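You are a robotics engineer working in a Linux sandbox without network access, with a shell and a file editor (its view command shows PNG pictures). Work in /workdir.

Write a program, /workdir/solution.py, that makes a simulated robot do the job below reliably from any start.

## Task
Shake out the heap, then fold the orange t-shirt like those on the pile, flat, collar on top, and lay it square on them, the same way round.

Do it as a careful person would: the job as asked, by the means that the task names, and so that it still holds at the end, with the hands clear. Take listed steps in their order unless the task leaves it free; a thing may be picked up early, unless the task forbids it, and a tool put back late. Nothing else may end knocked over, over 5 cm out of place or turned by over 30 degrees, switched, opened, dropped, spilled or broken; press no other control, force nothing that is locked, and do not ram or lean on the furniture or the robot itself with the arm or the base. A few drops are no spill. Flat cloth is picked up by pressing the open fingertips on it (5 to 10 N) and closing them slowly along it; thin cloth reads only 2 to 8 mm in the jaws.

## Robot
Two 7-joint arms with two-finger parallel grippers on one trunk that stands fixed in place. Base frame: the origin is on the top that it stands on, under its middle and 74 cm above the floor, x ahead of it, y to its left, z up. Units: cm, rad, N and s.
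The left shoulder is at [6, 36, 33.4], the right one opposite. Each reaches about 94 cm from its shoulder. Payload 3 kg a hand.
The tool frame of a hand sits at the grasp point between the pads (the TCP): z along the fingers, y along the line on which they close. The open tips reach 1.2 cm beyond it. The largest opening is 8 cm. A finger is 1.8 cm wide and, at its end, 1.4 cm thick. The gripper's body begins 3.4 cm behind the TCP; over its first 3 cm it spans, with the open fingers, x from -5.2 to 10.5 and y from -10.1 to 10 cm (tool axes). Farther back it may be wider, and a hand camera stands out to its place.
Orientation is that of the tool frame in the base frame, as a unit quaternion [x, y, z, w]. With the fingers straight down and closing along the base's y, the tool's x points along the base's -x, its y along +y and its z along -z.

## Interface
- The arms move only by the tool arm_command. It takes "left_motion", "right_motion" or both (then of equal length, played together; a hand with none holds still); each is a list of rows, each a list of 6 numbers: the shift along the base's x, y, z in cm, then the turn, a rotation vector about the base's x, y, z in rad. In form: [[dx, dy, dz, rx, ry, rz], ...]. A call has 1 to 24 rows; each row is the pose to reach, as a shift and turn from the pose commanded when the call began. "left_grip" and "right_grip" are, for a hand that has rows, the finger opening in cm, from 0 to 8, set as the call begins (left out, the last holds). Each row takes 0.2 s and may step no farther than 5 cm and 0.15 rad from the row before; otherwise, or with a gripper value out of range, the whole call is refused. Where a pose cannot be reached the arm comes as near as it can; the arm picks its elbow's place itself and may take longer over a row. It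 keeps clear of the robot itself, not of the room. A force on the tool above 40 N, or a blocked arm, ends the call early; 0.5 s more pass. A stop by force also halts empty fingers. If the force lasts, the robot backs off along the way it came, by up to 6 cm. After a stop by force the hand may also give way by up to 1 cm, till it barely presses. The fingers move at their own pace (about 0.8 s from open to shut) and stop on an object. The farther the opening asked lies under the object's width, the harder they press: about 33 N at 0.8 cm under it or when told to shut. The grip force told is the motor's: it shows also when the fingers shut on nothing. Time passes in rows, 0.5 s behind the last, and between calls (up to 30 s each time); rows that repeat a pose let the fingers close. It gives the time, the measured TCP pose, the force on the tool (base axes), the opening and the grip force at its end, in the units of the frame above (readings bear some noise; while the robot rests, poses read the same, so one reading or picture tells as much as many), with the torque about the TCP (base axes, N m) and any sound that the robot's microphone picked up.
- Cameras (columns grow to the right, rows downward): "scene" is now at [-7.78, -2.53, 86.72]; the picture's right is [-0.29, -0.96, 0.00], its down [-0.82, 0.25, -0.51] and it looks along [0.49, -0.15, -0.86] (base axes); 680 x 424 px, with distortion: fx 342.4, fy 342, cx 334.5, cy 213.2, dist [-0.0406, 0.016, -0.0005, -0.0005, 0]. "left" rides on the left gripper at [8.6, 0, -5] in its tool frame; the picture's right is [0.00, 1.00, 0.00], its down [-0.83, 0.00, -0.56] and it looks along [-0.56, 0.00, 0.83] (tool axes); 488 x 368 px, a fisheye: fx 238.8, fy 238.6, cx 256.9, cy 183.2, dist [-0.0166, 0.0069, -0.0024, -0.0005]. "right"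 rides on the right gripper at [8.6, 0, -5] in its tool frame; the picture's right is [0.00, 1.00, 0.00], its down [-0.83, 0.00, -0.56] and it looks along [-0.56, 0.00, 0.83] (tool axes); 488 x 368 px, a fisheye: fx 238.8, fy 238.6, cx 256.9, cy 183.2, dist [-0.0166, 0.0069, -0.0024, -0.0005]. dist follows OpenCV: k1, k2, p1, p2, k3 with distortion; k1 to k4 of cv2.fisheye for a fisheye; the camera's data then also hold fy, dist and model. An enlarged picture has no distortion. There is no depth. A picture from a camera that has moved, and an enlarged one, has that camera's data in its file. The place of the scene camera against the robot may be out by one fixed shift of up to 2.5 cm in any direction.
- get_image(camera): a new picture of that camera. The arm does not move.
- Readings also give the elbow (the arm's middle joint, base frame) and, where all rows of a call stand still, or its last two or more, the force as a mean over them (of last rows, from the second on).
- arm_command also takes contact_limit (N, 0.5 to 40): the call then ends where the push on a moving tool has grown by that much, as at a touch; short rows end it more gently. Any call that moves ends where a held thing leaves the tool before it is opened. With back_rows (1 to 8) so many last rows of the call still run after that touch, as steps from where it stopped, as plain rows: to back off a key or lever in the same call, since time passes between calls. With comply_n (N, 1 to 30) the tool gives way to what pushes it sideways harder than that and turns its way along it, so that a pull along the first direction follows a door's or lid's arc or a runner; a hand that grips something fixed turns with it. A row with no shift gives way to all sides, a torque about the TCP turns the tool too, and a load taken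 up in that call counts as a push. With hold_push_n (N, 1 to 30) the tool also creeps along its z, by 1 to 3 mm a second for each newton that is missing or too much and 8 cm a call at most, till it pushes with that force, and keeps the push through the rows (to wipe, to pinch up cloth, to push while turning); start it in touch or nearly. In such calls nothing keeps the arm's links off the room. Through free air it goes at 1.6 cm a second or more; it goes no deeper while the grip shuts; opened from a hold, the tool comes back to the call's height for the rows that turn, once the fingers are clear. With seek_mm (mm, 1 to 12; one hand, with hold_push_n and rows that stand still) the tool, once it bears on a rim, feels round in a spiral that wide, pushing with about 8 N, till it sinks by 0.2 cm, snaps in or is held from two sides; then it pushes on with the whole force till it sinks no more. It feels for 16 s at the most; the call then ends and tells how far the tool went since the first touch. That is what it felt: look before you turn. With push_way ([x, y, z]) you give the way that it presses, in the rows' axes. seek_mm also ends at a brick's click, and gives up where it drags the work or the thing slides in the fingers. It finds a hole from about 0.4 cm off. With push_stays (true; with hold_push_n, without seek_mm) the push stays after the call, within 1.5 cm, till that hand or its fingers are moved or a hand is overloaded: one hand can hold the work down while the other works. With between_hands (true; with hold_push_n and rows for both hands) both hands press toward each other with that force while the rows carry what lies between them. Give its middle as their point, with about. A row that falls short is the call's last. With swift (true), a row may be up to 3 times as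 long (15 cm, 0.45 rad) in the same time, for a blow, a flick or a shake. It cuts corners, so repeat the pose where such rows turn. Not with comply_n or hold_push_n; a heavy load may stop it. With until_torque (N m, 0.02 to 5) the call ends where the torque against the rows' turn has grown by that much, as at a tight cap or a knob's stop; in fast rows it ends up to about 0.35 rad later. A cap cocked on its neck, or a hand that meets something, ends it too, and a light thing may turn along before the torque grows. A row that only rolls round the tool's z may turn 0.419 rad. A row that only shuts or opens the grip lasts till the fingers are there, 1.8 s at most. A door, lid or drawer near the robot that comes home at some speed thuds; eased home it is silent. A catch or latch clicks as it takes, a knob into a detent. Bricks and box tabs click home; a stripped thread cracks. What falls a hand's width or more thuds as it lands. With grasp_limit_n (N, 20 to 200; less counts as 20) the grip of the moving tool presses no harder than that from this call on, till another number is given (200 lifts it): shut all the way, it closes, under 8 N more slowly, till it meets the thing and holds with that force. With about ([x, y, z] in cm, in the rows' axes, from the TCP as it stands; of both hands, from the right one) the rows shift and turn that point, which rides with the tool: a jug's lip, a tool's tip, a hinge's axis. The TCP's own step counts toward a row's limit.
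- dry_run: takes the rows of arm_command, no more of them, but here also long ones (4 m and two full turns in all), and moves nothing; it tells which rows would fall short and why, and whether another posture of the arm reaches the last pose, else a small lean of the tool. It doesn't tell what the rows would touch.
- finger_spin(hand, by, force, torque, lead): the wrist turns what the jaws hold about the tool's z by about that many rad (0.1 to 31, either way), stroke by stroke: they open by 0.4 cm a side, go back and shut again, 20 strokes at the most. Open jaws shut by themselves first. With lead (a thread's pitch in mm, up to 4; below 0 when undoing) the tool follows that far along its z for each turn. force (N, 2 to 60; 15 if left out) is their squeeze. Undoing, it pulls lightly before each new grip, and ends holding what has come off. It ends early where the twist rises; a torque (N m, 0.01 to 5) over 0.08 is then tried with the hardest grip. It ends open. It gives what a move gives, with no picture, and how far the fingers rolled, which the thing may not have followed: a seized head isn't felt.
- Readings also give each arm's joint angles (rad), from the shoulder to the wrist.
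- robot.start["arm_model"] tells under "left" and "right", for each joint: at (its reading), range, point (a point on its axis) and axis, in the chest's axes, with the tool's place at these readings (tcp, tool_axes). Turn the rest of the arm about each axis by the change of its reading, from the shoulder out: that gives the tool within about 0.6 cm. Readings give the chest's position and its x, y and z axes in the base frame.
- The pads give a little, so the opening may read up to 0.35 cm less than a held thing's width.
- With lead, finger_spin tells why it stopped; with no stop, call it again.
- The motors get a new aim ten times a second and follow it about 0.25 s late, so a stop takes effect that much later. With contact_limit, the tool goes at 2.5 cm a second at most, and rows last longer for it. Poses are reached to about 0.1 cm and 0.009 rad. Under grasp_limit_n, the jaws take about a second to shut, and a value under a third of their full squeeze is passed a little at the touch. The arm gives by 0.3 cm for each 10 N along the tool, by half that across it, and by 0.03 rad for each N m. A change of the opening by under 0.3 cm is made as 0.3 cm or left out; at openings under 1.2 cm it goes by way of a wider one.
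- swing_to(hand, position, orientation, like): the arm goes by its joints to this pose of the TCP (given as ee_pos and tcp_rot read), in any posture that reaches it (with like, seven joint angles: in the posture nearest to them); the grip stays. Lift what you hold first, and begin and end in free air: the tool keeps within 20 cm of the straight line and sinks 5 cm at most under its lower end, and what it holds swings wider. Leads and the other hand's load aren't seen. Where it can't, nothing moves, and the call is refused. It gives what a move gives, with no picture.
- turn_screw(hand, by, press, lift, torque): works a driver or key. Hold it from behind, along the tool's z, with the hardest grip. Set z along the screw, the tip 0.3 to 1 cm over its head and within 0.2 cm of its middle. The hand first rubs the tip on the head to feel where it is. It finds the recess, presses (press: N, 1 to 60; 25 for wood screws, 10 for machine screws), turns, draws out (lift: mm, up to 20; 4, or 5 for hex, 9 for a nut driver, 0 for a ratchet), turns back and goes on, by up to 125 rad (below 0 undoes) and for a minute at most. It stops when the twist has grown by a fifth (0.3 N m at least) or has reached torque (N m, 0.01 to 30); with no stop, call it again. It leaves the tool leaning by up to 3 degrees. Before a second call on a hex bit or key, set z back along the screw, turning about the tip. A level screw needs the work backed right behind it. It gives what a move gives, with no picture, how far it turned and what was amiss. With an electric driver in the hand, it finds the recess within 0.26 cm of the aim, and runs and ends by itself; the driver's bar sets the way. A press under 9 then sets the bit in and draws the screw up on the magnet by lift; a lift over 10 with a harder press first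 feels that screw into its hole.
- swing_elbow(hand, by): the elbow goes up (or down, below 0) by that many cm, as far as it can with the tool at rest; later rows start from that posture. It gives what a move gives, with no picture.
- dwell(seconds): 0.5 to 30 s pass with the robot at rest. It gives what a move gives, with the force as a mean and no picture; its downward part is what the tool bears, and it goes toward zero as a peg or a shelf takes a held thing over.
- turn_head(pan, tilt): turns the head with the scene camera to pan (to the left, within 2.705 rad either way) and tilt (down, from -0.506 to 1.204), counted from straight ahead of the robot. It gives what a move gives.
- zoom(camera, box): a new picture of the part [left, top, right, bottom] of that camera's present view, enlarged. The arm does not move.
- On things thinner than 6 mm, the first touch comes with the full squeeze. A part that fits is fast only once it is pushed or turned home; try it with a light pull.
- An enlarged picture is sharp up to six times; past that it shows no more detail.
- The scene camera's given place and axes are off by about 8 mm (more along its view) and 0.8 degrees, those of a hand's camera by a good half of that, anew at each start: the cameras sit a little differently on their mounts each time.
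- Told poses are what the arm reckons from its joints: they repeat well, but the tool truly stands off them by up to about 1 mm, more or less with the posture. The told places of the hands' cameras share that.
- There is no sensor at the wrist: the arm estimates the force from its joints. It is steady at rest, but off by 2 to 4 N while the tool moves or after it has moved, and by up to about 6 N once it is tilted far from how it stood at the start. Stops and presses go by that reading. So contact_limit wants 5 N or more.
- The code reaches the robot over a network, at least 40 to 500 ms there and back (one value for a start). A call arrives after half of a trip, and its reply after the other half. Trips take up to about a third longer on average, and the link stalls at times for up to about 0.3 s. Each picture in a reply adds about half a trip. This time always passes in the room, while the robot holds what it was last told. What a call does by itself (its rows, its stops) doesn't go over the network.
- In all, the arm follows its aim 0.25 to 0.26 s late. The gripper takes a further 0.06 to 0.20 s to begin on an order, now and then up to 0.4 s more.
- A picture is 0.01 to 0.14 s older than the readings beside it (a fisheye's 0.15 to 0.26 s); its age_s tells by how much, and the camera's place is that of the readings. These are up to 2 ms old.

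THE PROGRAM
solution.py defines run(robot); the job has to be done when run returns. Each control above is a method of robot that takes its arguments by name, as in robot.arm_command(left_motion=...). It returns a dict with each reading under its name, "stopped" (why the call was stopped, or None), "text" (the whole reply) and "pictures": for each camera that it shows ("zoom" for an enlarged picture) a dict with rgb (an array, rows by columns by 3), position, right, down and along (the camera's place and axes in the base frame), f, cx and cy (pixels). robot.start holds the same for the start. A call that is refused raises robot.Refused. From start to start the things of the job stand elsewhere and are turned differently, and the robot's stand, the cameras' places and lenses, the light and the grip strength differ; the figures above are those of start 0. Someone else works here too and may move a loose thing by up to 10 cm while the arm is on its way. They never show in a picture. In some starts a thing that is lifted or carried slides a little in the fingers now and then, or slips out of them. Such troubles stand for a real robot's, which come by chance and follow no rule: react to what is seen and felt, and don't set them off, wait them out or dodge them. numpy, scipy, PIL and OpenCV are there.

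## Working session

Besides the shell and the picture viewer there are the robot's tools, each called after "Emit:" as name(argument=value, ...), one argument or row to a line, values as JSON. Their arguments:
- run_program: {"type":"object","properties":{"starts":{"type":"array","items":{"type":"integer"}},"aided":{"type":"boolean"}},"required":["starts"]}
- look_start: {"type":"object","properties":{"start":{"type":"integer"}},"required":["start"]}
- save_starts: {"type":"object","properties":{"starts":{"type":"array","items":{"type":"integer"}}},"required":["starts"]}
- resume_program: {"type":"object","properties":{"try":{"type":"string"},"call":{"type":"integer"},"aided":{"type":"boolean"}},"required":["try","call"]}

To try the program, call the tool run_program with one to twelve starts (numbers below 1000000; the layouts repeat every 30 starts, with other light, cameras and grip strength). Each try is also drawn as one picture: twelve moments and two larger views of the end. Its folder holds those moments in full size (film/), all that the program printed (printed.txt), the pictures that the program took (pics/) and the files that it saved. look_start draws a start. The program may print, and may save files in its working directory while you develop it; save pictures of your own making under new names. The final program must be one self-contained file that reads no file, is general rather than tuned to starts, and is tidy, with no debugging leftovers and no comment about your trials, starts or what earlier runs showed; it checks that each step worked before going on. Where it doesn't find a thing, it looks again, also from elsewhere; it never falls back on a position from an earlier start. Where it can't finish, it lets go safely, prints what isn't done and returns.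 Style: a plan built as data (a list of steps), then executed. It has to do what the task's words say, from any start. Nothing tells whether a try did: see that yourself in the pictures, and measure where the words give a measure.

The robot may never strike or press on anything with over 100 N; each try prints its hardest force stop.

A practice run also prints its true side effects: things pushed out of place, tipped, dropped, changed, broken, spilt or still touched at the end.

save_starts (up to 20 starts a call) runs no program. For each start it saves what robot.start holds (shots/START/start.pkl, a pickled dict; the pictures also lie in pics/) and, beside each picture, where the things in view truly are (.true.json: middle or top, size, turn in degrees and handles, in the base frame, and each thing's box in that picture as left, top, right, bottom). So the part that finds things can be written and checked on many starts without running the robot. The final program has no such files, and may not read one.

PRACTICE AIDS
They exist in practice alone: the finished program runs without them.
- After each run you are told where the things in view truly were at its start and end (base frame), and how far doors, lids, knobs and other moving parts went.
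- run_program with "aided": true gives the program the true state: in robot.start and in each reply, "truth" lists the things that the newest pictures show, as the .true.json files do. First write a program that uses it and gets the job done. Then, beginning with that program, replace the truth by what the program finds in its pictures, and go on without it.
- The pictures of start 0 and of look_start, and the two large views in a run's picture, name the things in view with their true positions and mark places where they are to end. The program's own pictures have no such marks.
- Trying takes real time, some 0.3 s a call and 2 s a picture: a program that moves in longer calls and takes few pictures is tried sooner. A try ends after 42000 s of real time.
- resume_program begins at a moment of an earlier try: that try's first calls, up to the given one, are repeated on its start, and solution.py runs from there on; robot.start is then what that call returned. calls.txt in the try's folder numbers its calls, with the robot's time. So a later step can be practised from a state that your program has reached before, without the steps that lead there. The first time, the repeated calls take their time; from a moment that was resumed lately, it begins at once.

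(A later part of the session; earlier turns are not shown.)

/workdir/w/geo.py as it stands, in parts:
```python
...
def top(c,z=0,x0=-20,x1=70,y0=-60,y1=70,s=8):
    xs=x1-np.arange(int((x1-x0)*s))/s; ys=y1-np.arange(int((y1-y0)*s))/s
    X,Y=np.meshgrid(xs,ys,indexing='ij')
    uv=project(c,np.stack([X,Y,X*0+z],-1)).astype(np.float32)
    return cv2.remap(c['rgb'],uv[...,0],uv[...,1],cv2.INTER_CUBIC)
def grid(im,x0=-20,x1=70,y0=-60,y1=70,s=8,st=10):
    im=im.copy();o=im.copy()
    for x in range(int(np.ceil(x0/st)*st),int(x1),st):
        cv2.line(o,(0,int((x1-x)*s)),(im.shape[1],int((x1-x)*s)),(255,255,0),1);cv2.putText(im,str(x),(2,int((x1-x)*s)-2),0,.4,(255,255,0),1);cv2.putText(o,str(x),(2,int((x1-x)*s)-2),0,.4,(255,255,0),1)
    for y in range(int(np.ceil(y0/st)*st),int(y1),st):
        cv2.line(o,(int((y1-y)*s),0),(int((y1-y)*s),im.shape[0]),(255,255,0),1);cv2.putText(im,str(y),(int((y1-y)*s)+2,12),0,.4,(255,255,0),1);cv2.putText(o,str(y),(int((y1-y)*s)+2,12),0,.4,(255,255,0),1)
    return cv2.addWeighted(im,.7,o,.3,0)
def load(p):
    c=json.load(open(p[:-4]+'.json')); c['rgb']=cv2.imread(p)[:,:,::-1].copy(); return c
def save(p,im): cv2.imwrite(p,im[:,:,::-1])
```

View /workdir/w/m.png

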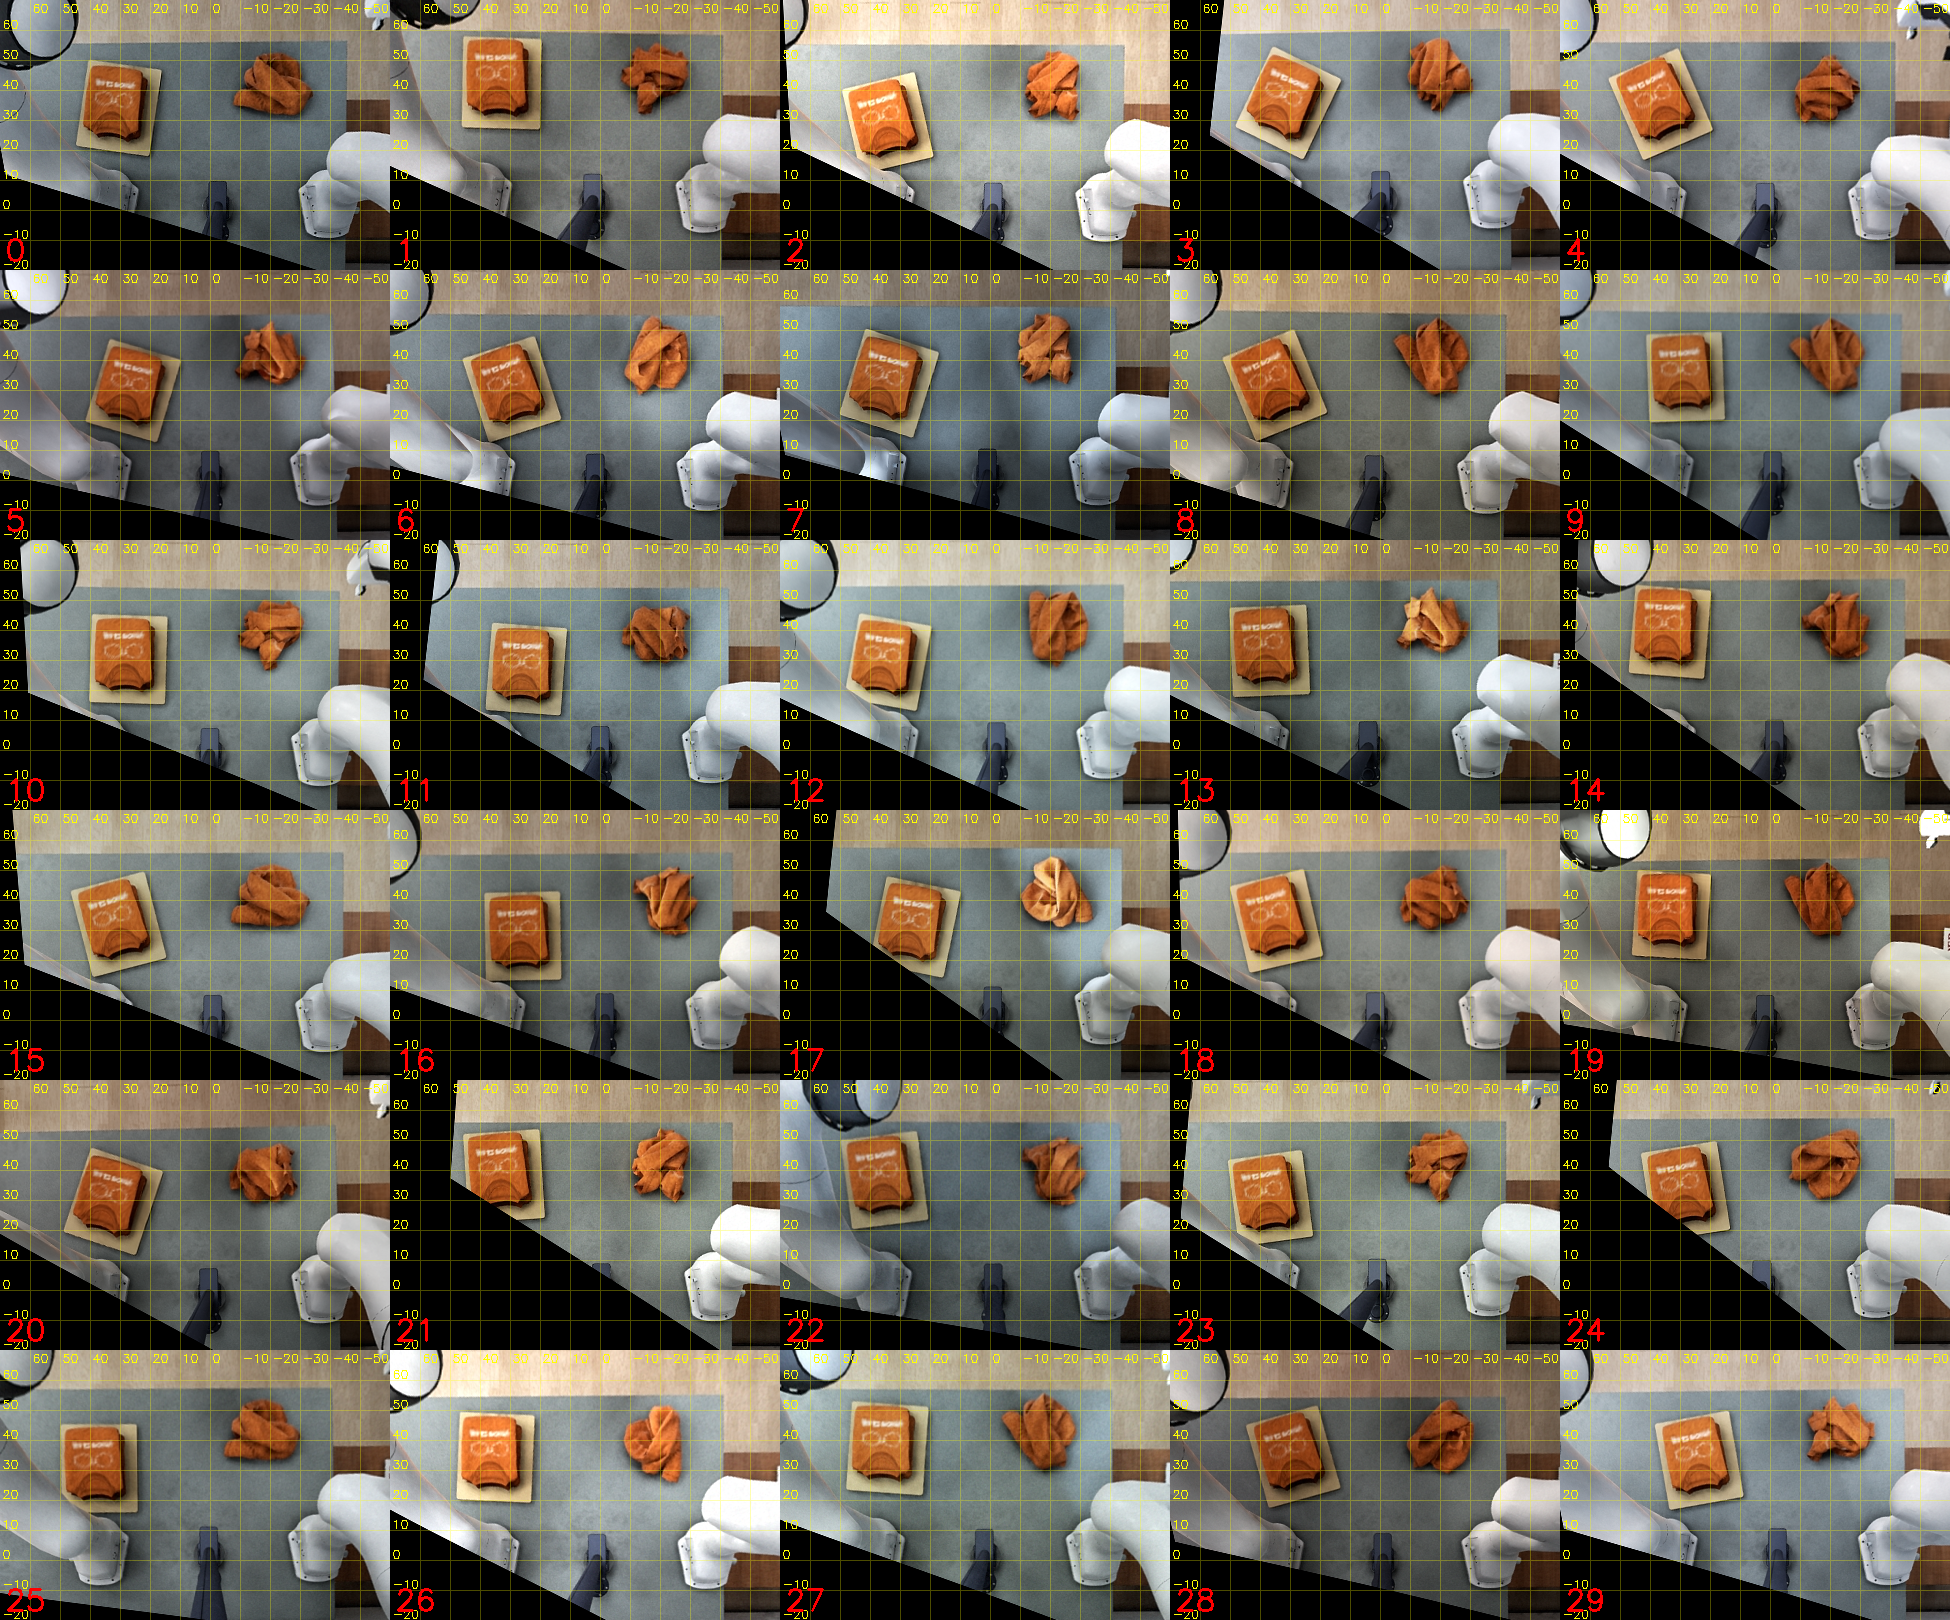

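```bash
cd /workdir; cat > w/lib0.py <<'E'
import numpy as np, cv2, time
from scipy.spatial.transform import Rotation as Rot
DOWN=Rot.from_quat([0,1,0,0])
def down(yaw=0.0): return Rot.from_euler('z',yaw,degrees=True)*DOWN
class Arms:
    def __init__(s,robot):
        s.r=robot; s.last=robot.start; s.sync()
    def sync(s):
        s.p={h:np.array(s.last[h+'_ee_pos'],float) for h in('left','right')}
        s.R={h:Rot.from_quat(s.last[h+'_tcp_rot']) for h in('left','right')}
    def cmd(s,**k):
        t=time.time()
        s.last=s.r.arm_command(**k); s.sync()
        L=s.last
        print('t=%.1f'%L['t'],'L',L['left_ee_pos'],L['left_width'],L['left_ft_force'],'R',L['right_ee_pos'],L['right_width'],L['right_ft_force'],L['stopped'],list(L.get('pictures',{})),'%.1fs'%(time.time()-t))
        return L
    def go(s,left=None,right=None,step=4.5,turn=0.14,**k):
        T={h:t for h,t in(('left',left),('right',right)) if t is not None}
        while True:
            d={}
            for h,(p,R) in T.items():
                d[h]=np.r_[np.array(p,float)-s.p[h],((R or s.R[h])*s.R[h].inv()).as_rotvec()]
            n=max(1,max(int(np.ceil(max(np.linalg.norm(v[:3])/step,np.linalg.norm(v[3:])/turn))) for v in d.values()))
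            m=min(n,24)
            L=s.cmd(**{h+'_motion':[(v*(i+1)/n).tolist() for i in range(m)] for h,v in d.items()},**k)
            if n<=24 or L['stopped']: return L
    def grip(s,n=1,**g):
        k={}
        for h,w in g.items(): k[h+'_motion']=[[0]*6]*n; k[h+'_grip']=w
        return s.cmd(**k)
E
cat w/lib0.py > solution.py; cat >> solution.py <<'E'
def run(robot):
    A=Arms(robot)
    print([m for m in dir(robot) if not m.startswith('_')])
    L=A.go(left=([33,30,25],down(0)),right=([45,-50,35],down(0)))
    print(L['text']); print(L.keys())
    print(robot.turn_head(pan=0.3,tilt=1.1).keys())
    robot.get_image(camera='left')
    A.go(left=([45,60,35],down(0)))
    r=robot.get_image(camera='scene')
    print(r.keys(), r['text'])
    r=robot.zoom(camera='scene',box=[150,130,350,330])
    print({k:v for k,v in r['pictures']['zoom'].items() if k!='rgb'}, r['pictures']['zoom']['rgb'].shape)
    robot.turn_head(pan=0,tilt=1.0)
    A.go(right=([39,-17,15],down(0)))
    A.go(right=([39,-17,3],down(0)),contact_limit=8)
    A.grip(right=0)
    A.go(right=([39,-10,60],down(0)))
    robot.get_image(camera='scene')
    A.go(left=([40,35,30],Rot.from_euler('x',-60,degrees=True)*down(-90)))
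    robot.get_image(camera='left')
    robot.get_image(camera='scene')
E
```

```text
(no output)
```

Emit:
run_program(
  starts=[0],
  aided=true,
)

```text
start 0: the program ran to its end; ended at 26 s after 15 calls; force stops 0; side effects: club tee is still touched; picture: runs/004_start0/film.png
truly, at the start (base frame, cm): orange t-shirt middle [39.4, -17.6, 2.7], its own corners (two of the hem, then the upper outer ends) [[38.8, -16.8, 0.1], [39.7, -22.6, 0.1], [40.3, -26.6, 0.2], [38.2, -8.5, 0.1]], the middle of its top edge [34.6, -27.2, 0.3], 24% lying open
truly, at the end (base frame, cm): orange t-shirt middle [39.3, -10.0, 55.9], its own corners (two of the hem, then the upper outer ends) [[39.3, -10.0, 56.0], [38.8, -10.0, 49.3], [41.3, -13.7, 50.3], [36.3, -7.0, 48.5]], the middle of its top edge [33.9, -17.3, 50.8], 15% lying open; folded orange t-shirt middle [34.1, 33.7, 3.9], turned 83.0 degrees; folded orange t-shirt middle [33.1, 34.1, 1.8], turned 80.0 degrees; shirt board middle [33.6, 33.3, 0.4], turned 82.0 degrees
les: [0.346, -0.817, -0.154, 2.995, -0.134, 0.963, 0.319]
left_elbow: [-10.0, 43.1, 61.0]
right_ee_pos: [44.94, -50.0, 34.96]
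right_tcp_rot: [0.0, 1.0, 0.0, 0.0]
right_ft_force: [0.5, 0.6, -0.4]
right_ft_torque: [0.05, 0.27, -0.26]
right_width: 8.0
right_grasp_force: 0.1
right_joint angles: [-0.257, -0.424, -0.082, 2.461, -0.038, 1.103, -0.314]
right_elbow: [0.51, -35.31, 65.6]
left joints allow a turn about the tool's z of: [4.712, -2.618]
right joints allow a turn about the tool's z of: [3.316, -4.189]
chest position: [0.02, 0.0, 33.4]
chest axes: [[1.0, 0.0, 0.0], [0.0, 1.0, 0.0], [0.0, 0.0, 1.0]]
head pan, tilt: [-0.298, 1.031]
dict_keys(['stopped', 'text', 't', 'left_ee_pos', 'left_tcp_rot', 'left_ft_force', 'left_ft_torque', 'left_width', 'left_grasp_force', 'left_joint angles', 'left_elbow', 'right_ee_pos', 'right_tcp_rot', 'right_ft_force', 'right_ft_torque', 'right_width', 'right_grasp_force', 'right_joint angles', 'right_elbow', "left joints allow a turn about the tool's z of", "right joints allow a turn about the tool's z of", 'chest position', 'chest axes', 'head pan, tilt', 'truth', 'pictures'])
dict_keys(['stopped', 'text', 't', 'left_ee_pos', 'left_tcp_rot', 'left_ft_force', 'left_ft_torque', 'left_width', 'left_grasp_force', 'left_joint angles', 'left_elbow', 'right_ee_pos', 'right_tcp_rot', 'right_ft_force', 'right_ft_torque', 'right_width', 'right_grasp_force', 'right_joint angles', 'right_elbow', 'chest position', 'chest axes', 'head pan, tilt', 'truth', 'pictures'])
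t=7.8 L [44.93, 59.95, 34.96] 8.0 [-1.1, -0.1, -1.6] R [44.94, -50.0, 34.96] 8.0 [0.4, 1.0, -0.6] None [] 5.3s
dict_keys(['stopped', 'text', 'taken', 'truth', 'pictures']) taken
{'position': array([-8.42,  2.34, 86.16]), 'right': array([ 0.2955, -0.9554,  0.    ]), 'down': array([-0.8509, -0.2632, -0.4547]), 'along': array([ 0.4344,  0.1343, -0.8907]), 'f': 714.5, 'cx': 518.7, 'cy': 175.7, 'age_s': 0.033} (423, 680, 3)
t=11.7 L [44.92, 59.94, 34.95] 8.0 [-1.0, -0.2, -1.6] R [38.91, -16.99, 15.04] 8.0 [-0.6, 0.8, 1.3] None [] 4.6s
t=17.1 L [44.93, 59.93, 34.95] 8.0 [-0.9, -0.1, -1.6] R [39.16, -16.98, 3.05] 8.0 [0.7, 2.2, 2.7] None [] 51.2s
t=19.4 L [44.93, 59.93, 34.94] 8.0 [-1.0, -0.2, -1.6] R [39.17, -16.98, 3.1] 1.3 [-0.2, 1.7, 4.4] None [] 71.5s
t=22.6 L [44.94, 59.91, 34.93] 8.0 [-0.9, -0.4, -1.4] R [38.93, -10.02, 59.9] 1.27 [0.0, 1.3, -0.6] None [] 161.1s
t=26.1 L [40.02, 35.02, 29.98] 8.0 [1.5, 3.5, -4.5] R [38.96, -10.04, 59.86] 1.27 [0.4, 1.7, -0.1] None [] 140.9s
```

```bash
cd /workdir; ls -R runs/004_start0; cat runs/004_start0/calls.txt; head -8 runs/004_start0/printed.txt
```

```text
runs/004_start0:
calls.txt
film
film.png
pics
printed.txt
solution.py

runs/004_start0/film:
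00_0s.png
01_8s.png
02_8s.png
03_8s.png
04_17s.png
05_17s.png
06_23s.png
07_23s.png
08_23s.png
09_26s.png
10_26s.png
11_26s.png

runs/004_start0/pics:
000_left.json
000_left.png
000_right.json
000_right.png
000_scene.json
000_scene.png
003_left.json
003_left.png
006_scene.json
006_scene.png
007_zoom.json
007_zoom.png
015_scene.json
015_scene.png
017_left.json
017_left.png
018_scene.json
018_scene.png
1 3.3 s arm_command
2 4.8 s turn_head
3 4.8 s get_image
4 7.8 s arm_command
5 7.9 s get_image
6 8.0 s zoom
7 9.3 s turn_head
8 11.7 s arm_command
9 17.1 s arm_command
10 19.4 s arm_command
11 22.6 s arm_command
12 22.7 s get_image
13 26.1 s arm_command
14 26.2 s get_image
15 26.3 s get_image
['Refused', 'start']
t=3.3 L [33.03, 30.05, 25.06] 8.0 [-0.5, 0.0, -0.9] R [44.94, -50.0, 34.96] 8.0 [0.5, 0.6, -0.4] None [] 6.6s
t: 3.3
left_ee_pos: [33.03, 30.05, 25.06]
left_tcp_rot: [-0.001, 1.0, -0.001, 0.0]
left_ft_force: [-0.5, 0.0, -0.9]
left_ft_torque: [-0.09, -0.05, -0.04]
left_width: 8.0
```

View /workdir/runs/004_start0/film.png

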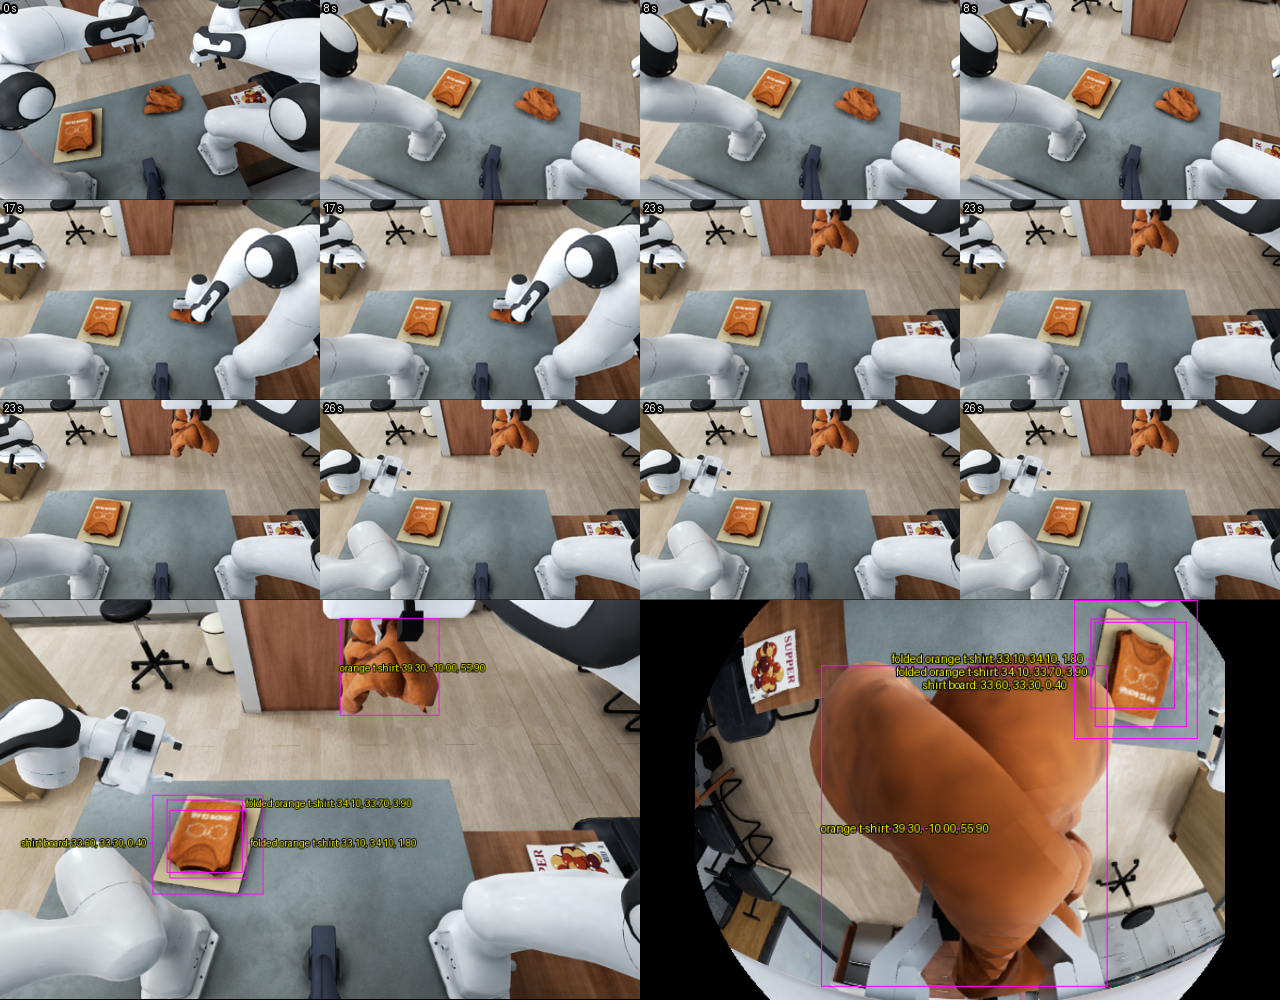

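View /workdir/runs/004_start0/pics/007_zoom.png

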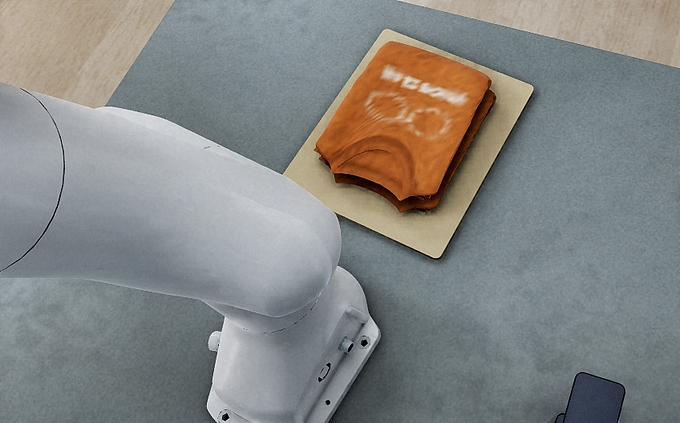

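View /workdir/runs/004_start0/pics/003_left.png

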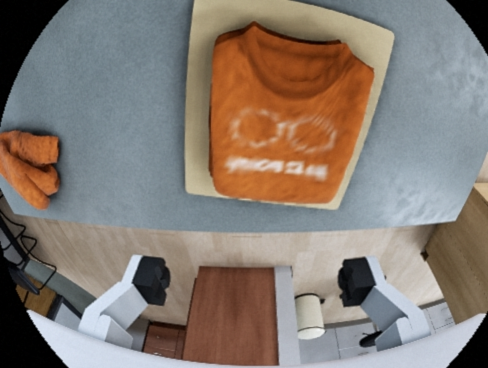

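```bash
cd /workdir/w; cat > t2.py <<'E'
from geo import *
c=load('../runs/004_start0/pics/007_zoom.png')
k=dict(x0=15,x1=52,y0=15,y1=52,s=20)
a=grid(top(c,z=4.8,**k),st=5,**k)
c=load('../runs/004_start0/pics/003_left.png')
b=grid(top(c,z=4.8,**k),st=5,**k)
save('m.png',np.hstack([a,b]))
E
python3 t2.py; cat ../shots/*/pics/*.true.json | grep -o '"name": "[^"]*"' | sort | uniq -c; grep -h folded ../shots/*/pics/*.true.json | head -3
```

```text
     90 "name": "orange t-shirt"
```

View /workdir/w/m.png

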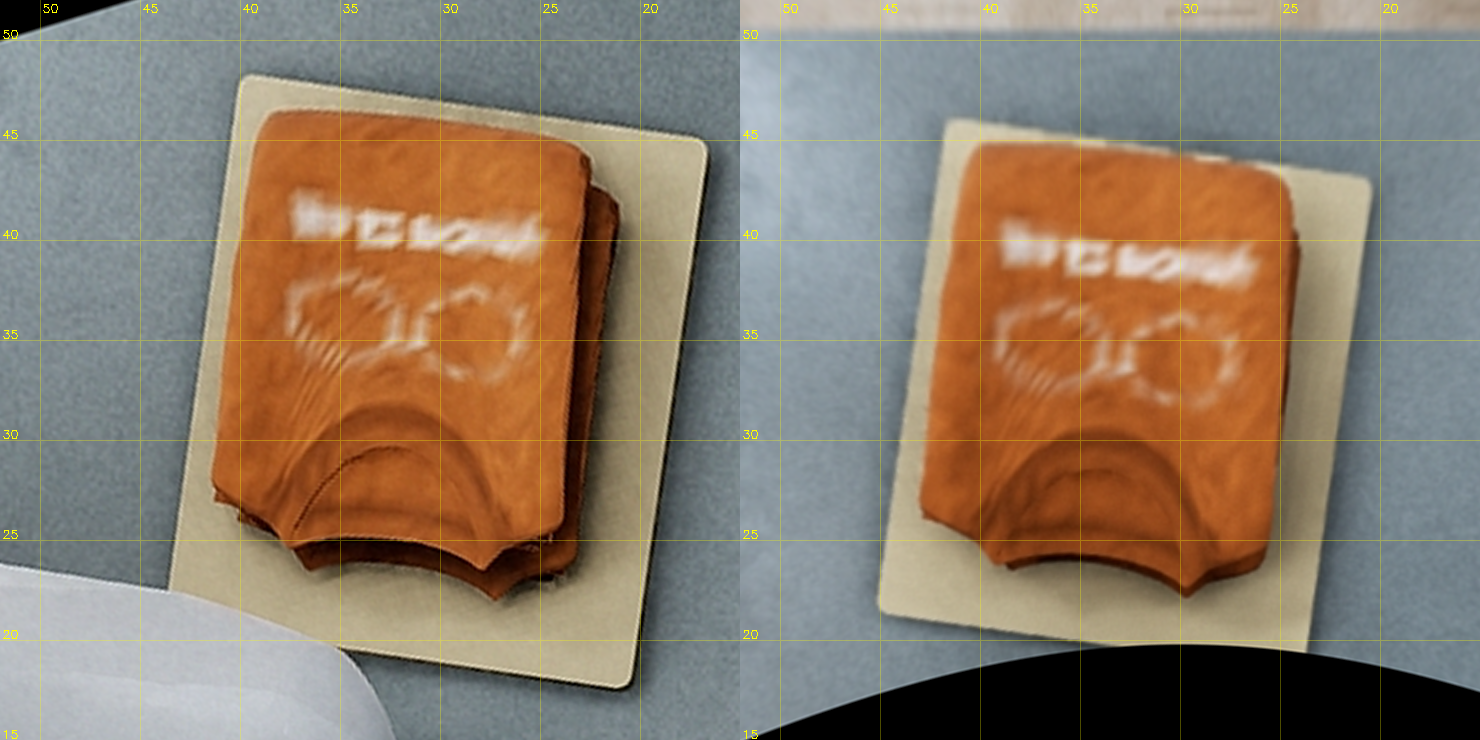

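Emit:
run_program(
  starts=[0,1,2,6],
  aided=true,
)

```text
start 0: the program ran to its end; ended at 18 s after 11 calls; force stops 0; side effects: none; picture: runs/005_start0/film.png
truly, at the start (base frame, cm): orange t-shirt middle [39.4, -17.6, 2.7], its own corners (two of the hem, then the upper outer ends) [[38.8, -16.8, 0.1], [39.7, -22.6, 0.1], [40.3, -26.6, 0.2], [38.2, -8.5, 0.1]], the middle of its top edge [34.6, -27.2, 0.3], 24% lying open
truly, at the end (base frame, cm): orange t-shirt middle [39.3, -17.6, 2.4], its own corners (two of the hem, then the upper outer ends) [[38.8, -16.8, 0.1], [39.8, -22.6, 0.1], [40.3, -26.6, 0.2], [38.2, -8.5, 0.2]], the middle of its top edge [34.5, -27.3, 0.3], 25% lying open; folded orange t-shirt middle [34.1, 33.7, 3.9], turned 83.0 degrees; folded orange t-shirt middle [33.1, 34.1, 1.8], turned 80.0 degrees
wall 1798557862.7924542
{'name': 'orange t-shirt', 'centre': [39.4, -17.6, 2.7], 'corners': [[48.1, -13.2, 4.4], [34.8, -4.7, 0.3], [31.2, -26.0, 0.8], [48.1, -26.2, 0.7]], 'top_z': 7.7, 'own_corners': [[38.8, -16.8, 0.1], [39.7, -22.6, 0.1], [40.3, -26.6, 0.2], [38.2, -8.5, 0.1]], 'lies_open': 0.24, 'neck': [34.6, -27.2, 0.3]}
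t=3.8 L [41.96, 32.03, 45.04] 8.0 [3.2, 5.7, -7.3] R [39.38, -17.53, 15.98] 4.0 [0.8, 1.3, 0.6] None [] 9.0s
t=6.3 L [41.95, 32.0, 45.01] 8.0 [3.6, 4.5, -6.7] R [39.42, -17.65, 5.48] 4.0 [1.1, 0.9, 1.1] None [] 14.5s
t=11.9 L [41.95, 32.01, 45.02] 8.0 [3.7, 4.5, -6.7] R [39.4, -17.66, 5.5] 0.0 [1.1, 1.1, 1.1] None [] 183.5s
t=15.2 L [41.97, 32.02, 45.01] 8.0 [3.5, 4.5, -6.6] R [42.02, -10.06, 61.94] 0.0 [0.2, -0.2, 0.1] None [] 40.2s
[{'name': 'orange t-shirt', 'centre': [39.3, -17.6, 2.4], 'corners': [[47.9, -13.2, 4.5], [34.7, -4.7, 0.2], [31.6, -26.7, 1.4], [48.1, -26.2, 0.7]], 'top_z': 7.1, 'own_corners': [[38.8, -16.8, 0.1], [39.8, -22.6, 0.1], [40.3, -26.6, 0.2], [38.2, -8.5, 0.2]], 'lies_open': 0.25, 'neck': [34.5, -27.3, 0.3]}, {'name': 'folded orange t-shirt', 'centre': [34.1, 33.7, 3.9], 'size': [18.9, 22.9, 2.1], 'yaw': 83.0, 'tilt': 0, 'foot_top_z': [2.9, 5.0]}, {'name': 'folded orange t-shirt', 'centre': [33.1, 34.1, 1.8], 'size': [18.9, 22.9, 2.1], 'yaw': 80.0, 'tilt': 0, 'foot_top_z': [0.6, 3.0]}]
t=18.1 L [41.97, 32.03, 45.01] 8.0 [4.3, 4.8, -6.8] R [41.96, -10.05, 62.06] 0.0 [0.9, 0.5, 0.0] None [] 6.9s
[{'name': 'orange t-shirt', 'centre': [39.3, -17.6, 2.4], 'corners': [[47.9, -13.2, 4.5], [34.7, -4.7, 0.2], [31.6, -26.7, 1.4], [48.1, -26.2, 0.7]], 'top_z': 7.1, 'own_corners': [[38.8, -16.8, 0.1], [39.8, -22.6, 0.1], [40.3, -26.6, 0.2], [38.2, -8.5, 0.2]], 'lies_open': 0.25, 'neck': [34.5, -27.3, 0.3]}, {'name': 'folded orange t-shirt', 'centre': [34.1, 33.7, 3.9], 'size': [18.9, 22.9, 2.1], 'yaw': 83.0, 'tilt': 0, 'foot_top_z': [2.9, 5.0]}, {'name': 'folded orange t-shirt', 'centre': [33.1, 34.1, 1.8], 'size': [18.9, 22.9, 2.1], 'yaw': 80.0, 'tilt': 0, 'foot_top_z': [0.6, 3.0]}]
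wall 1798558129.8138363

start 1: the program ran to its end; ended at 20 s after 11 calls; force stops 0; side effects: club tee is still touched; picture: runs/005_start1/film.png
truly, at the start (base frame, cm): orange t-shirt middle [40.8, -19.8, 2.8], its own corners (two of the hem, then the upper outer ends) [[46.9, -22.1, 0.2], [44.7, -13.1, 0.2], [41.9, -10.2, 0.1], [44.5, -28.3, 0.1]], the middle of its top edge [31.0, -16.9, 0.2], 20% lying open
truly, at the end (base frame, cm): orange t-shirt middle [42.4, -10.3, 42.7], its own corners (two of the hem, then the upper outer ends) [[47.5, -6.8, 42.6], [42.4, -4.3, 51.1], [36.1, -13.6, 30.2], [51.6, -13.4, 26.2]], the middle of its top edge [42.3, -13.0, 27.7], 11% lying open; folded orange t-shirt middle [39.0, 30.2, 3.9], turned 90.0 degrees; folded orange t-shirt middle [38.0, 29.9, 1.8], turned 88.0 degrees; shirt board middle [38.5, 29.7, 0.4], turned 89.0 degrees
wall 1798557865.0856442
{'name': 'orange t-shirt', 'centre': [40.8, -19.8, 2.8], 'corners': [[49.2, -28.3, 1.3], [43.2, -8.9, 1.1], [29.5, -14.1, 0.7], [39.6, -29.7, 3.8]], 'top_z': 7.3, 'own_corners': [[46.9, -22.1, 0.2], [44.7, -13.1, 0.2], [41.9, -10.2, 0.1], [44.5, -28.3, 0.1]], 'lies_open': 0.2, 'neck': [31.0, -16.9, 0.2]}
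t=3.8 L [41.97, 31.96, 44.98] 8.0 [-2.5, -2.1, 0.0] R [40.82, -19.76, 16.04] 4.0 [1.8, -1.5, 1.9] None [] 11.1s
t=6.8 L [41.99, 31.99, 44.99] 8.0 [-1.9, -2.3, -0.4] R [40.83, -19.8, 5.08] 4.0 [-0.5, -0.1, 1.8] None [] 19.8s
t=12.5 L [41.99, 31.99, 44.99] 8.0 [-1.7, -2.8, -0.5] R [40.78, -19.84, 5.12] 0.4 [-0.5, -0.2, 1.5] None [] 199.3s
t=15.9 L [41.99, 32.0, 44.99] 8.0 [-2.3, -2.5, -0.2] R [41.92, -10.04, 61.98] 0.4 [0.9, -1.0, 0.1] None [] 78.2s
[{'name': 'orange t-shirt', 'centre': [42.4, -10.8, 42.9], 'corners': [[53.7, -12.2, 27.5], [45.6, -3.9, 56.8], [34.9, -9.6, 49.4], [40.1, -18.0, 29.5]], 'top_z': 62.0, 'own_corners': [[47.0, -6.5, 42.7], [41.5, -4.7, 51.0], [35.3, -14.0, 30.6], [52.3, -12.3, 26.7]], 'lies_open': 0.13, 'neck': [41.9, -15.3, 28.1]}, {'name': 'folded orange t-shirt', 'centre': [39.0, 30.2, 3.9], 'size': [18.9, 22.9, 2.1], 'yaw': 90.0, 'tilt': 0, 'foot_top_z': [2.9, 5.0]}, {'name': 'folded orange t-shirt', 'centre': [38.0, 29.9, 1.8], 'size': [18.9, 22.9, 2.1], 'yaw': 88.0, 'tilt': 0, 'foot_top_z': [0.6, 3.0]}, {'name': 'shirt board', 'centre': [38.5, 29.7, 0.4], 'size': [25.0, 29.0, 0.8], 'yaw': 89.0, 'tilt': 0, 'foot_top_z': [0.0, 0.8]}]
t=19.2 L [41.99, 32.0, 44.99] 8.0 [-1.7, -1.7, -1.3] R [42.02, -10.05, 62.04] 0.4 [0.6, -1.3, -0.4] None [] 57.4s
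[{'name': 'orange t-shirt', 'centre': [42.5, -10.6, 42.8], 'corners': [[52.9, -13.7, 27.0], [45.9, -4.1, 56.7], [36.8, -6.3, 30.9], [36.2, -15.8, 31.7]], 'top_z': 62.0, 'own_corners': [[47.6, -7.1, 42.5], [42.4, -4.5, 51.0], [36.8, -14.3, 30.2], [51.5, -13.3, 26.2]], 'lies_open': 0.12, 'neck': [42.3, -13.6, 27.7]}, {'name': 'folded orange t-shirt', 'centre': [39.0, 30.2, 3.9], 'size': [18.9, 22.9, 2.1], 'yaw': 90.0, 'tilt': 0, 'foot_top_z': [2.9, 5.0]}, {'name': 'folded orange t-shirt', 'centre': [38.0, 29.9, 1.8], 'size': [18.9, 22.9, 2.1], 'yaw': 88.0, 'tilt': 0, 'foot_top_z': [0.6, 3.0]}, {'name': 'shirt board', 'centre': [38.5, 29.7, 0.4], 'size': [25.0, 29.0, 0.8], 'yaw': 89.0, 'tilt': 0, 'foot_top_z': [0.0, 0.8]}]
wall 1798558260.4116924

start 2: the program ran to its end; ended at 15 s after 11 calls; force stops 0; side effects: club tee is still touched; picture: runs/005_start2/film.png
truly, at the start (base frame, cm): orange t-shirt middle [40.7, -18.8, 2.8], its own corners (two of the hem, then the upper outer ends) [[46.1, -15.0, 0.2], [37.4, -11.8, 0.2], [33.5, -12.5, 0.1], [49.9, -20.4, 0.1]], the middle of its top edge [32.9, -25.3, 0.2], 20% lying open
truly, at the end (base frame, cm): orange t-shirt middle [43.0, -9.9, 42.8], its own corners (two of the hem, then the upper outer ends) [[39.0, -6.1, 41.7], [35.9, -11.7, 51.8], [39.8, -9.6, 31.4], [44.6, -3.7, 24.7]], the middle of its top edge [39.1, -16.4, 28.5], 12% lying open; folded orange t-shirt middle [29.3, 36.4, 3.9], turned 105.0 degrees
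wall 1798557864.4093199
{'name': 'orange t-shirt', 'centre': [40.7, -18.8, 2.8], 'corners': [[52.5, -16.5, 1.3], [33.0, -10.7, 1.1], [29.8, -24.9, 0.7], [48.3, -25.3, 3.8]], 'top_z': 7.3, 'own_corners': [[46.1, -15.0, 0.2], [37.4, -11.8, 0.2], [33.5, -12.5, 0.1], [49.9, -20.4, 0.1]], 'lies_open': 0.2, 'neck': [32.9, -25.3, 0.2]}
t=3.8 L [42.0, 32.04, 44.96] 8.0 [0.1, 0.4, 1.4] R [40.73, -18.73, 16.02] 4.0 [-0.4, -1.7, 0.2] None [] 11.7s
t=6.5 L [42.05, 32.01, 44.95] 8.0 [-0.3, 0.6, 0.9] R [40.66, -18.87, 5.12] 4.0 [-0.3, -0.2, 1.9] None [] 22.0s
t=8.7 L [42.04, 32.0, 44.95] 8.0 [-0.2, 0.6, 1.0] R [40.66, -18.87, 5.13] 0.45 [-0.3, 0.1, 1.1] None [] 83.9s
t=11.8 L [42.04, 32.0, 44.94] 8.0 [-0.2, 1.4, 0.3] R [41.96, -9.94, 61.96] 0.45 [-0.4, 1.0, -0.9] None [] 100.4s
[{'name': 'orange t-shirt', 'centre': [42.8, -9.1, 42.9], 'corners': [[50.3, -8.4, 27.1], [42.2, 0.4, 34.2], [34.9, -10.7, 57.2], [39.3, -17.6, 29.0]], 'top_z': 62.3, 'own_corners': [[38.6, -5.2, 42.0], [36.1, -11.4, 51.6], [38.7, -9.0, 31.8], [44.6, -1.5, 25.4]], 'lies_open': 0.12, 'neck': [40.3, -16.2, 28.5]}, {'name': 'folded orange t-shirt', 'centre': [29.3, 36.4, 3.9], 'size': [18.9, 22.9, 2.1], 'yaw': 105.0, 'tilt': 0, 'foot_top_z': [2.9, 5.0]}]
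t=14.6 L [42.01, 31.99, 44.97] 8.0 [0.6, 2.5, 0.3] R [41.95, -10.01, 62.02] 0.45 [-1.3, -0.8, -0.7] None [] 63.1s
[{'name': 'orange t-shirt', 'centre': [43.0, -9.9, 42.8], 'corners': [[49.9, -13.3, 27.2], [43.0, -1.0, 33.7], [34.8, -10.7, 57.5], [37.7, -17.7, 29.1]], 'top_z': 62.4, 'own_corners': [[39.0, -6.3, 41.7], [36.0, -11.9, 51.8], [39.7, -8.3, 31.6], [44.8, -3.5, 24.6]], 'lies_open': 0.12, 'neck': [39.2, -16.6, 28.5]}, {'name': 'folded orange t-shirt', 'centre': [29.3, 36.4, 3.9], 'size': [18.9, 22.9, 2.1], 'yaw': 105.0, 'tilt': 0, 'foot_top_z': [2.9, 5.0]}]
wall 1798558163.5962787

start 6: the program ran to its end; ended at 18 s after 11 calls; force stops 0; side effects: club tee is still touched; picture: runs/005_start6/film.png
truly, at the start (base frame, cm): orange t-shirt middle [41.5, -19.4, 2.7], its own corners (two of the hem, then the upper outer ends) [[42.5, -19.0, 0.1], [36.6, -18.4, 0.1], [32.6, -17.9, 0.2], [50.6, -20.4, 0.1]], the middle of its top edge [33.4, -12.3, 0.3], 24% lying open
truly, at the end (base frame, cm): orange t-shirt middle [43.2, -10.0, 50.8], its own corners (two of the hem, then the upper outer ends) [[45.9, -12.0, 35.8], [43.5, -8.1, 35.2], [39.9, -13.4, 49.0], [49.3, -6.1, 41.5]], the middle of its top edge [34.6, -7.8, 48.2], 14% lying open; folded orange t-shirt middle [30.9, 28.3, 3.9], turned 109.0 degrees; folded orange t-shirt middle [30.0, 27.4, 1.8], turned 107.0 degrees
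wall 1798557863.6573482
{'name': 'orange t-shirt', 'centre': [41.5, -19.4, 2.7], 'corners': [[55.1, -18.1, 0.3], [35.4, -9.3, 0.8], [31.0, -25.7, 0.7], [42.8, -29.1, 3.7]], 'top_z': 7.7, 'own_corners': [[42.5, -19.0, 0.1], [36.6, -18.4, 0.1], [32.6, -17.9, 0.2], [50.6, -20.4, 0.1]], 'lies_open': 0.24, 'neck': [33.4, -12.3, 0.3]}
t=4.6 L [42.06, 31.98, 45.02] 8.0 [2.1, 1.3, 2.1] R [41.51, -19.42, 15.95] 4.0 [-0.6, -1.2, 0.5] None [] 11.6s
t=7.8 L [42.06, 31.91, 45.01] 8.0 [1.5, 1.1, 2.5] R [41.54, -19.43, 5.51] 4.0 [-0.2, -0.9, 1.1] None [] 19.8s
t=9.9 L [42.06, 31.91, 45.01] 8.0 [1.4, 1.0, 2.5] R [41.52, -19.42, 5.55] 0.5 [-0.1, -0.7, 1.1] None [] 83.6s
t=13.3 L [42.06, 31.91, 45.01] 8.0 [1.6, -0.4, 2.3] R [41.95, -10.02, 62.01] 0.5 [-1.7, -0.3, -0.8] None [] 97.2s
[{'name': 'orange t-shirt', 'centre': [43.3, -10.2, 51.2], 'corners': [[51.8, -13.1, 48.1], [46.1, -2.0, 47.0], [33.4, -8.2, 48.7], [39.7, -19.8, 39.9]], 'top_z': 62.4, 'own_corners': [[48.3, -11.8, 37.1], [44.4, -9.8, 36.1], [39.4, -13.2, 49.3], [49.7, -6.3, 42.1]], 'lies_open': 0.16, 'neck': [34.0, -7.4, 48.6]}, {'name': 'folded orange t-shirt', 'centre': [30.9, 28.3, 3.9], 'size': [18.9, 22.9, 2.1], 'yaw': 109.0, 'tilt': 0, 'foot_top_z': [2.9, 5.0]}, {'name': 'folded orange t-shirt', 'centre': [30.0, 27.4, 1.8], 'size': [18.9, 22.9, 2.1], 'yaw': 107.0, 'tilt': 0, 'foot_top_z': [0.6, 3.0]}]
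t=16.9 L [42.06, 31.91, 45.01] 8.0 [2.2, -0.3, 1.7] R [41.98, -10.01, 62.05] 0.5 [-0.8, -0.6, -0.1] None [] 65.3s
[{'name': 'orange t-shirt', 'centre': [43.3, -9.9, 50.8], 'corners': [[51.8, -8.7, 43.8], [44.7, -1.2, 46.9], [34.2, -8.7, 48.2], [42.7, -18.1, 38.8]], 'top_z': 62.4, 'own_corners': [[45.9, -11.8, 35.8], [43.4, -7.8, 35.2], [39.9, -13.3, 49.0], [49.4, -5.9, 41.5]], 'lies_open': 0.15, 'neck': [34.7, -7.9, 48.1]}, {'name': 'folded orange t-shirt', 'centre': [30.9, 28.3, 3.9], 'size': [18.9, 22.9, 2.1], 'yaw': 109.0, 'tilt': 0, 'foot_top_z': [2.9, 5.0]}, {'name': 'folded orange t-shirt', 'centre': [30.0, 27.4, 1.8], 'size': [18.9, 22.9, 2.1], 'yaw': 107.0, 'tilt': 0, 'foot_top_z': [0.6, 3.0]}]
wall 1798558179.745952
```

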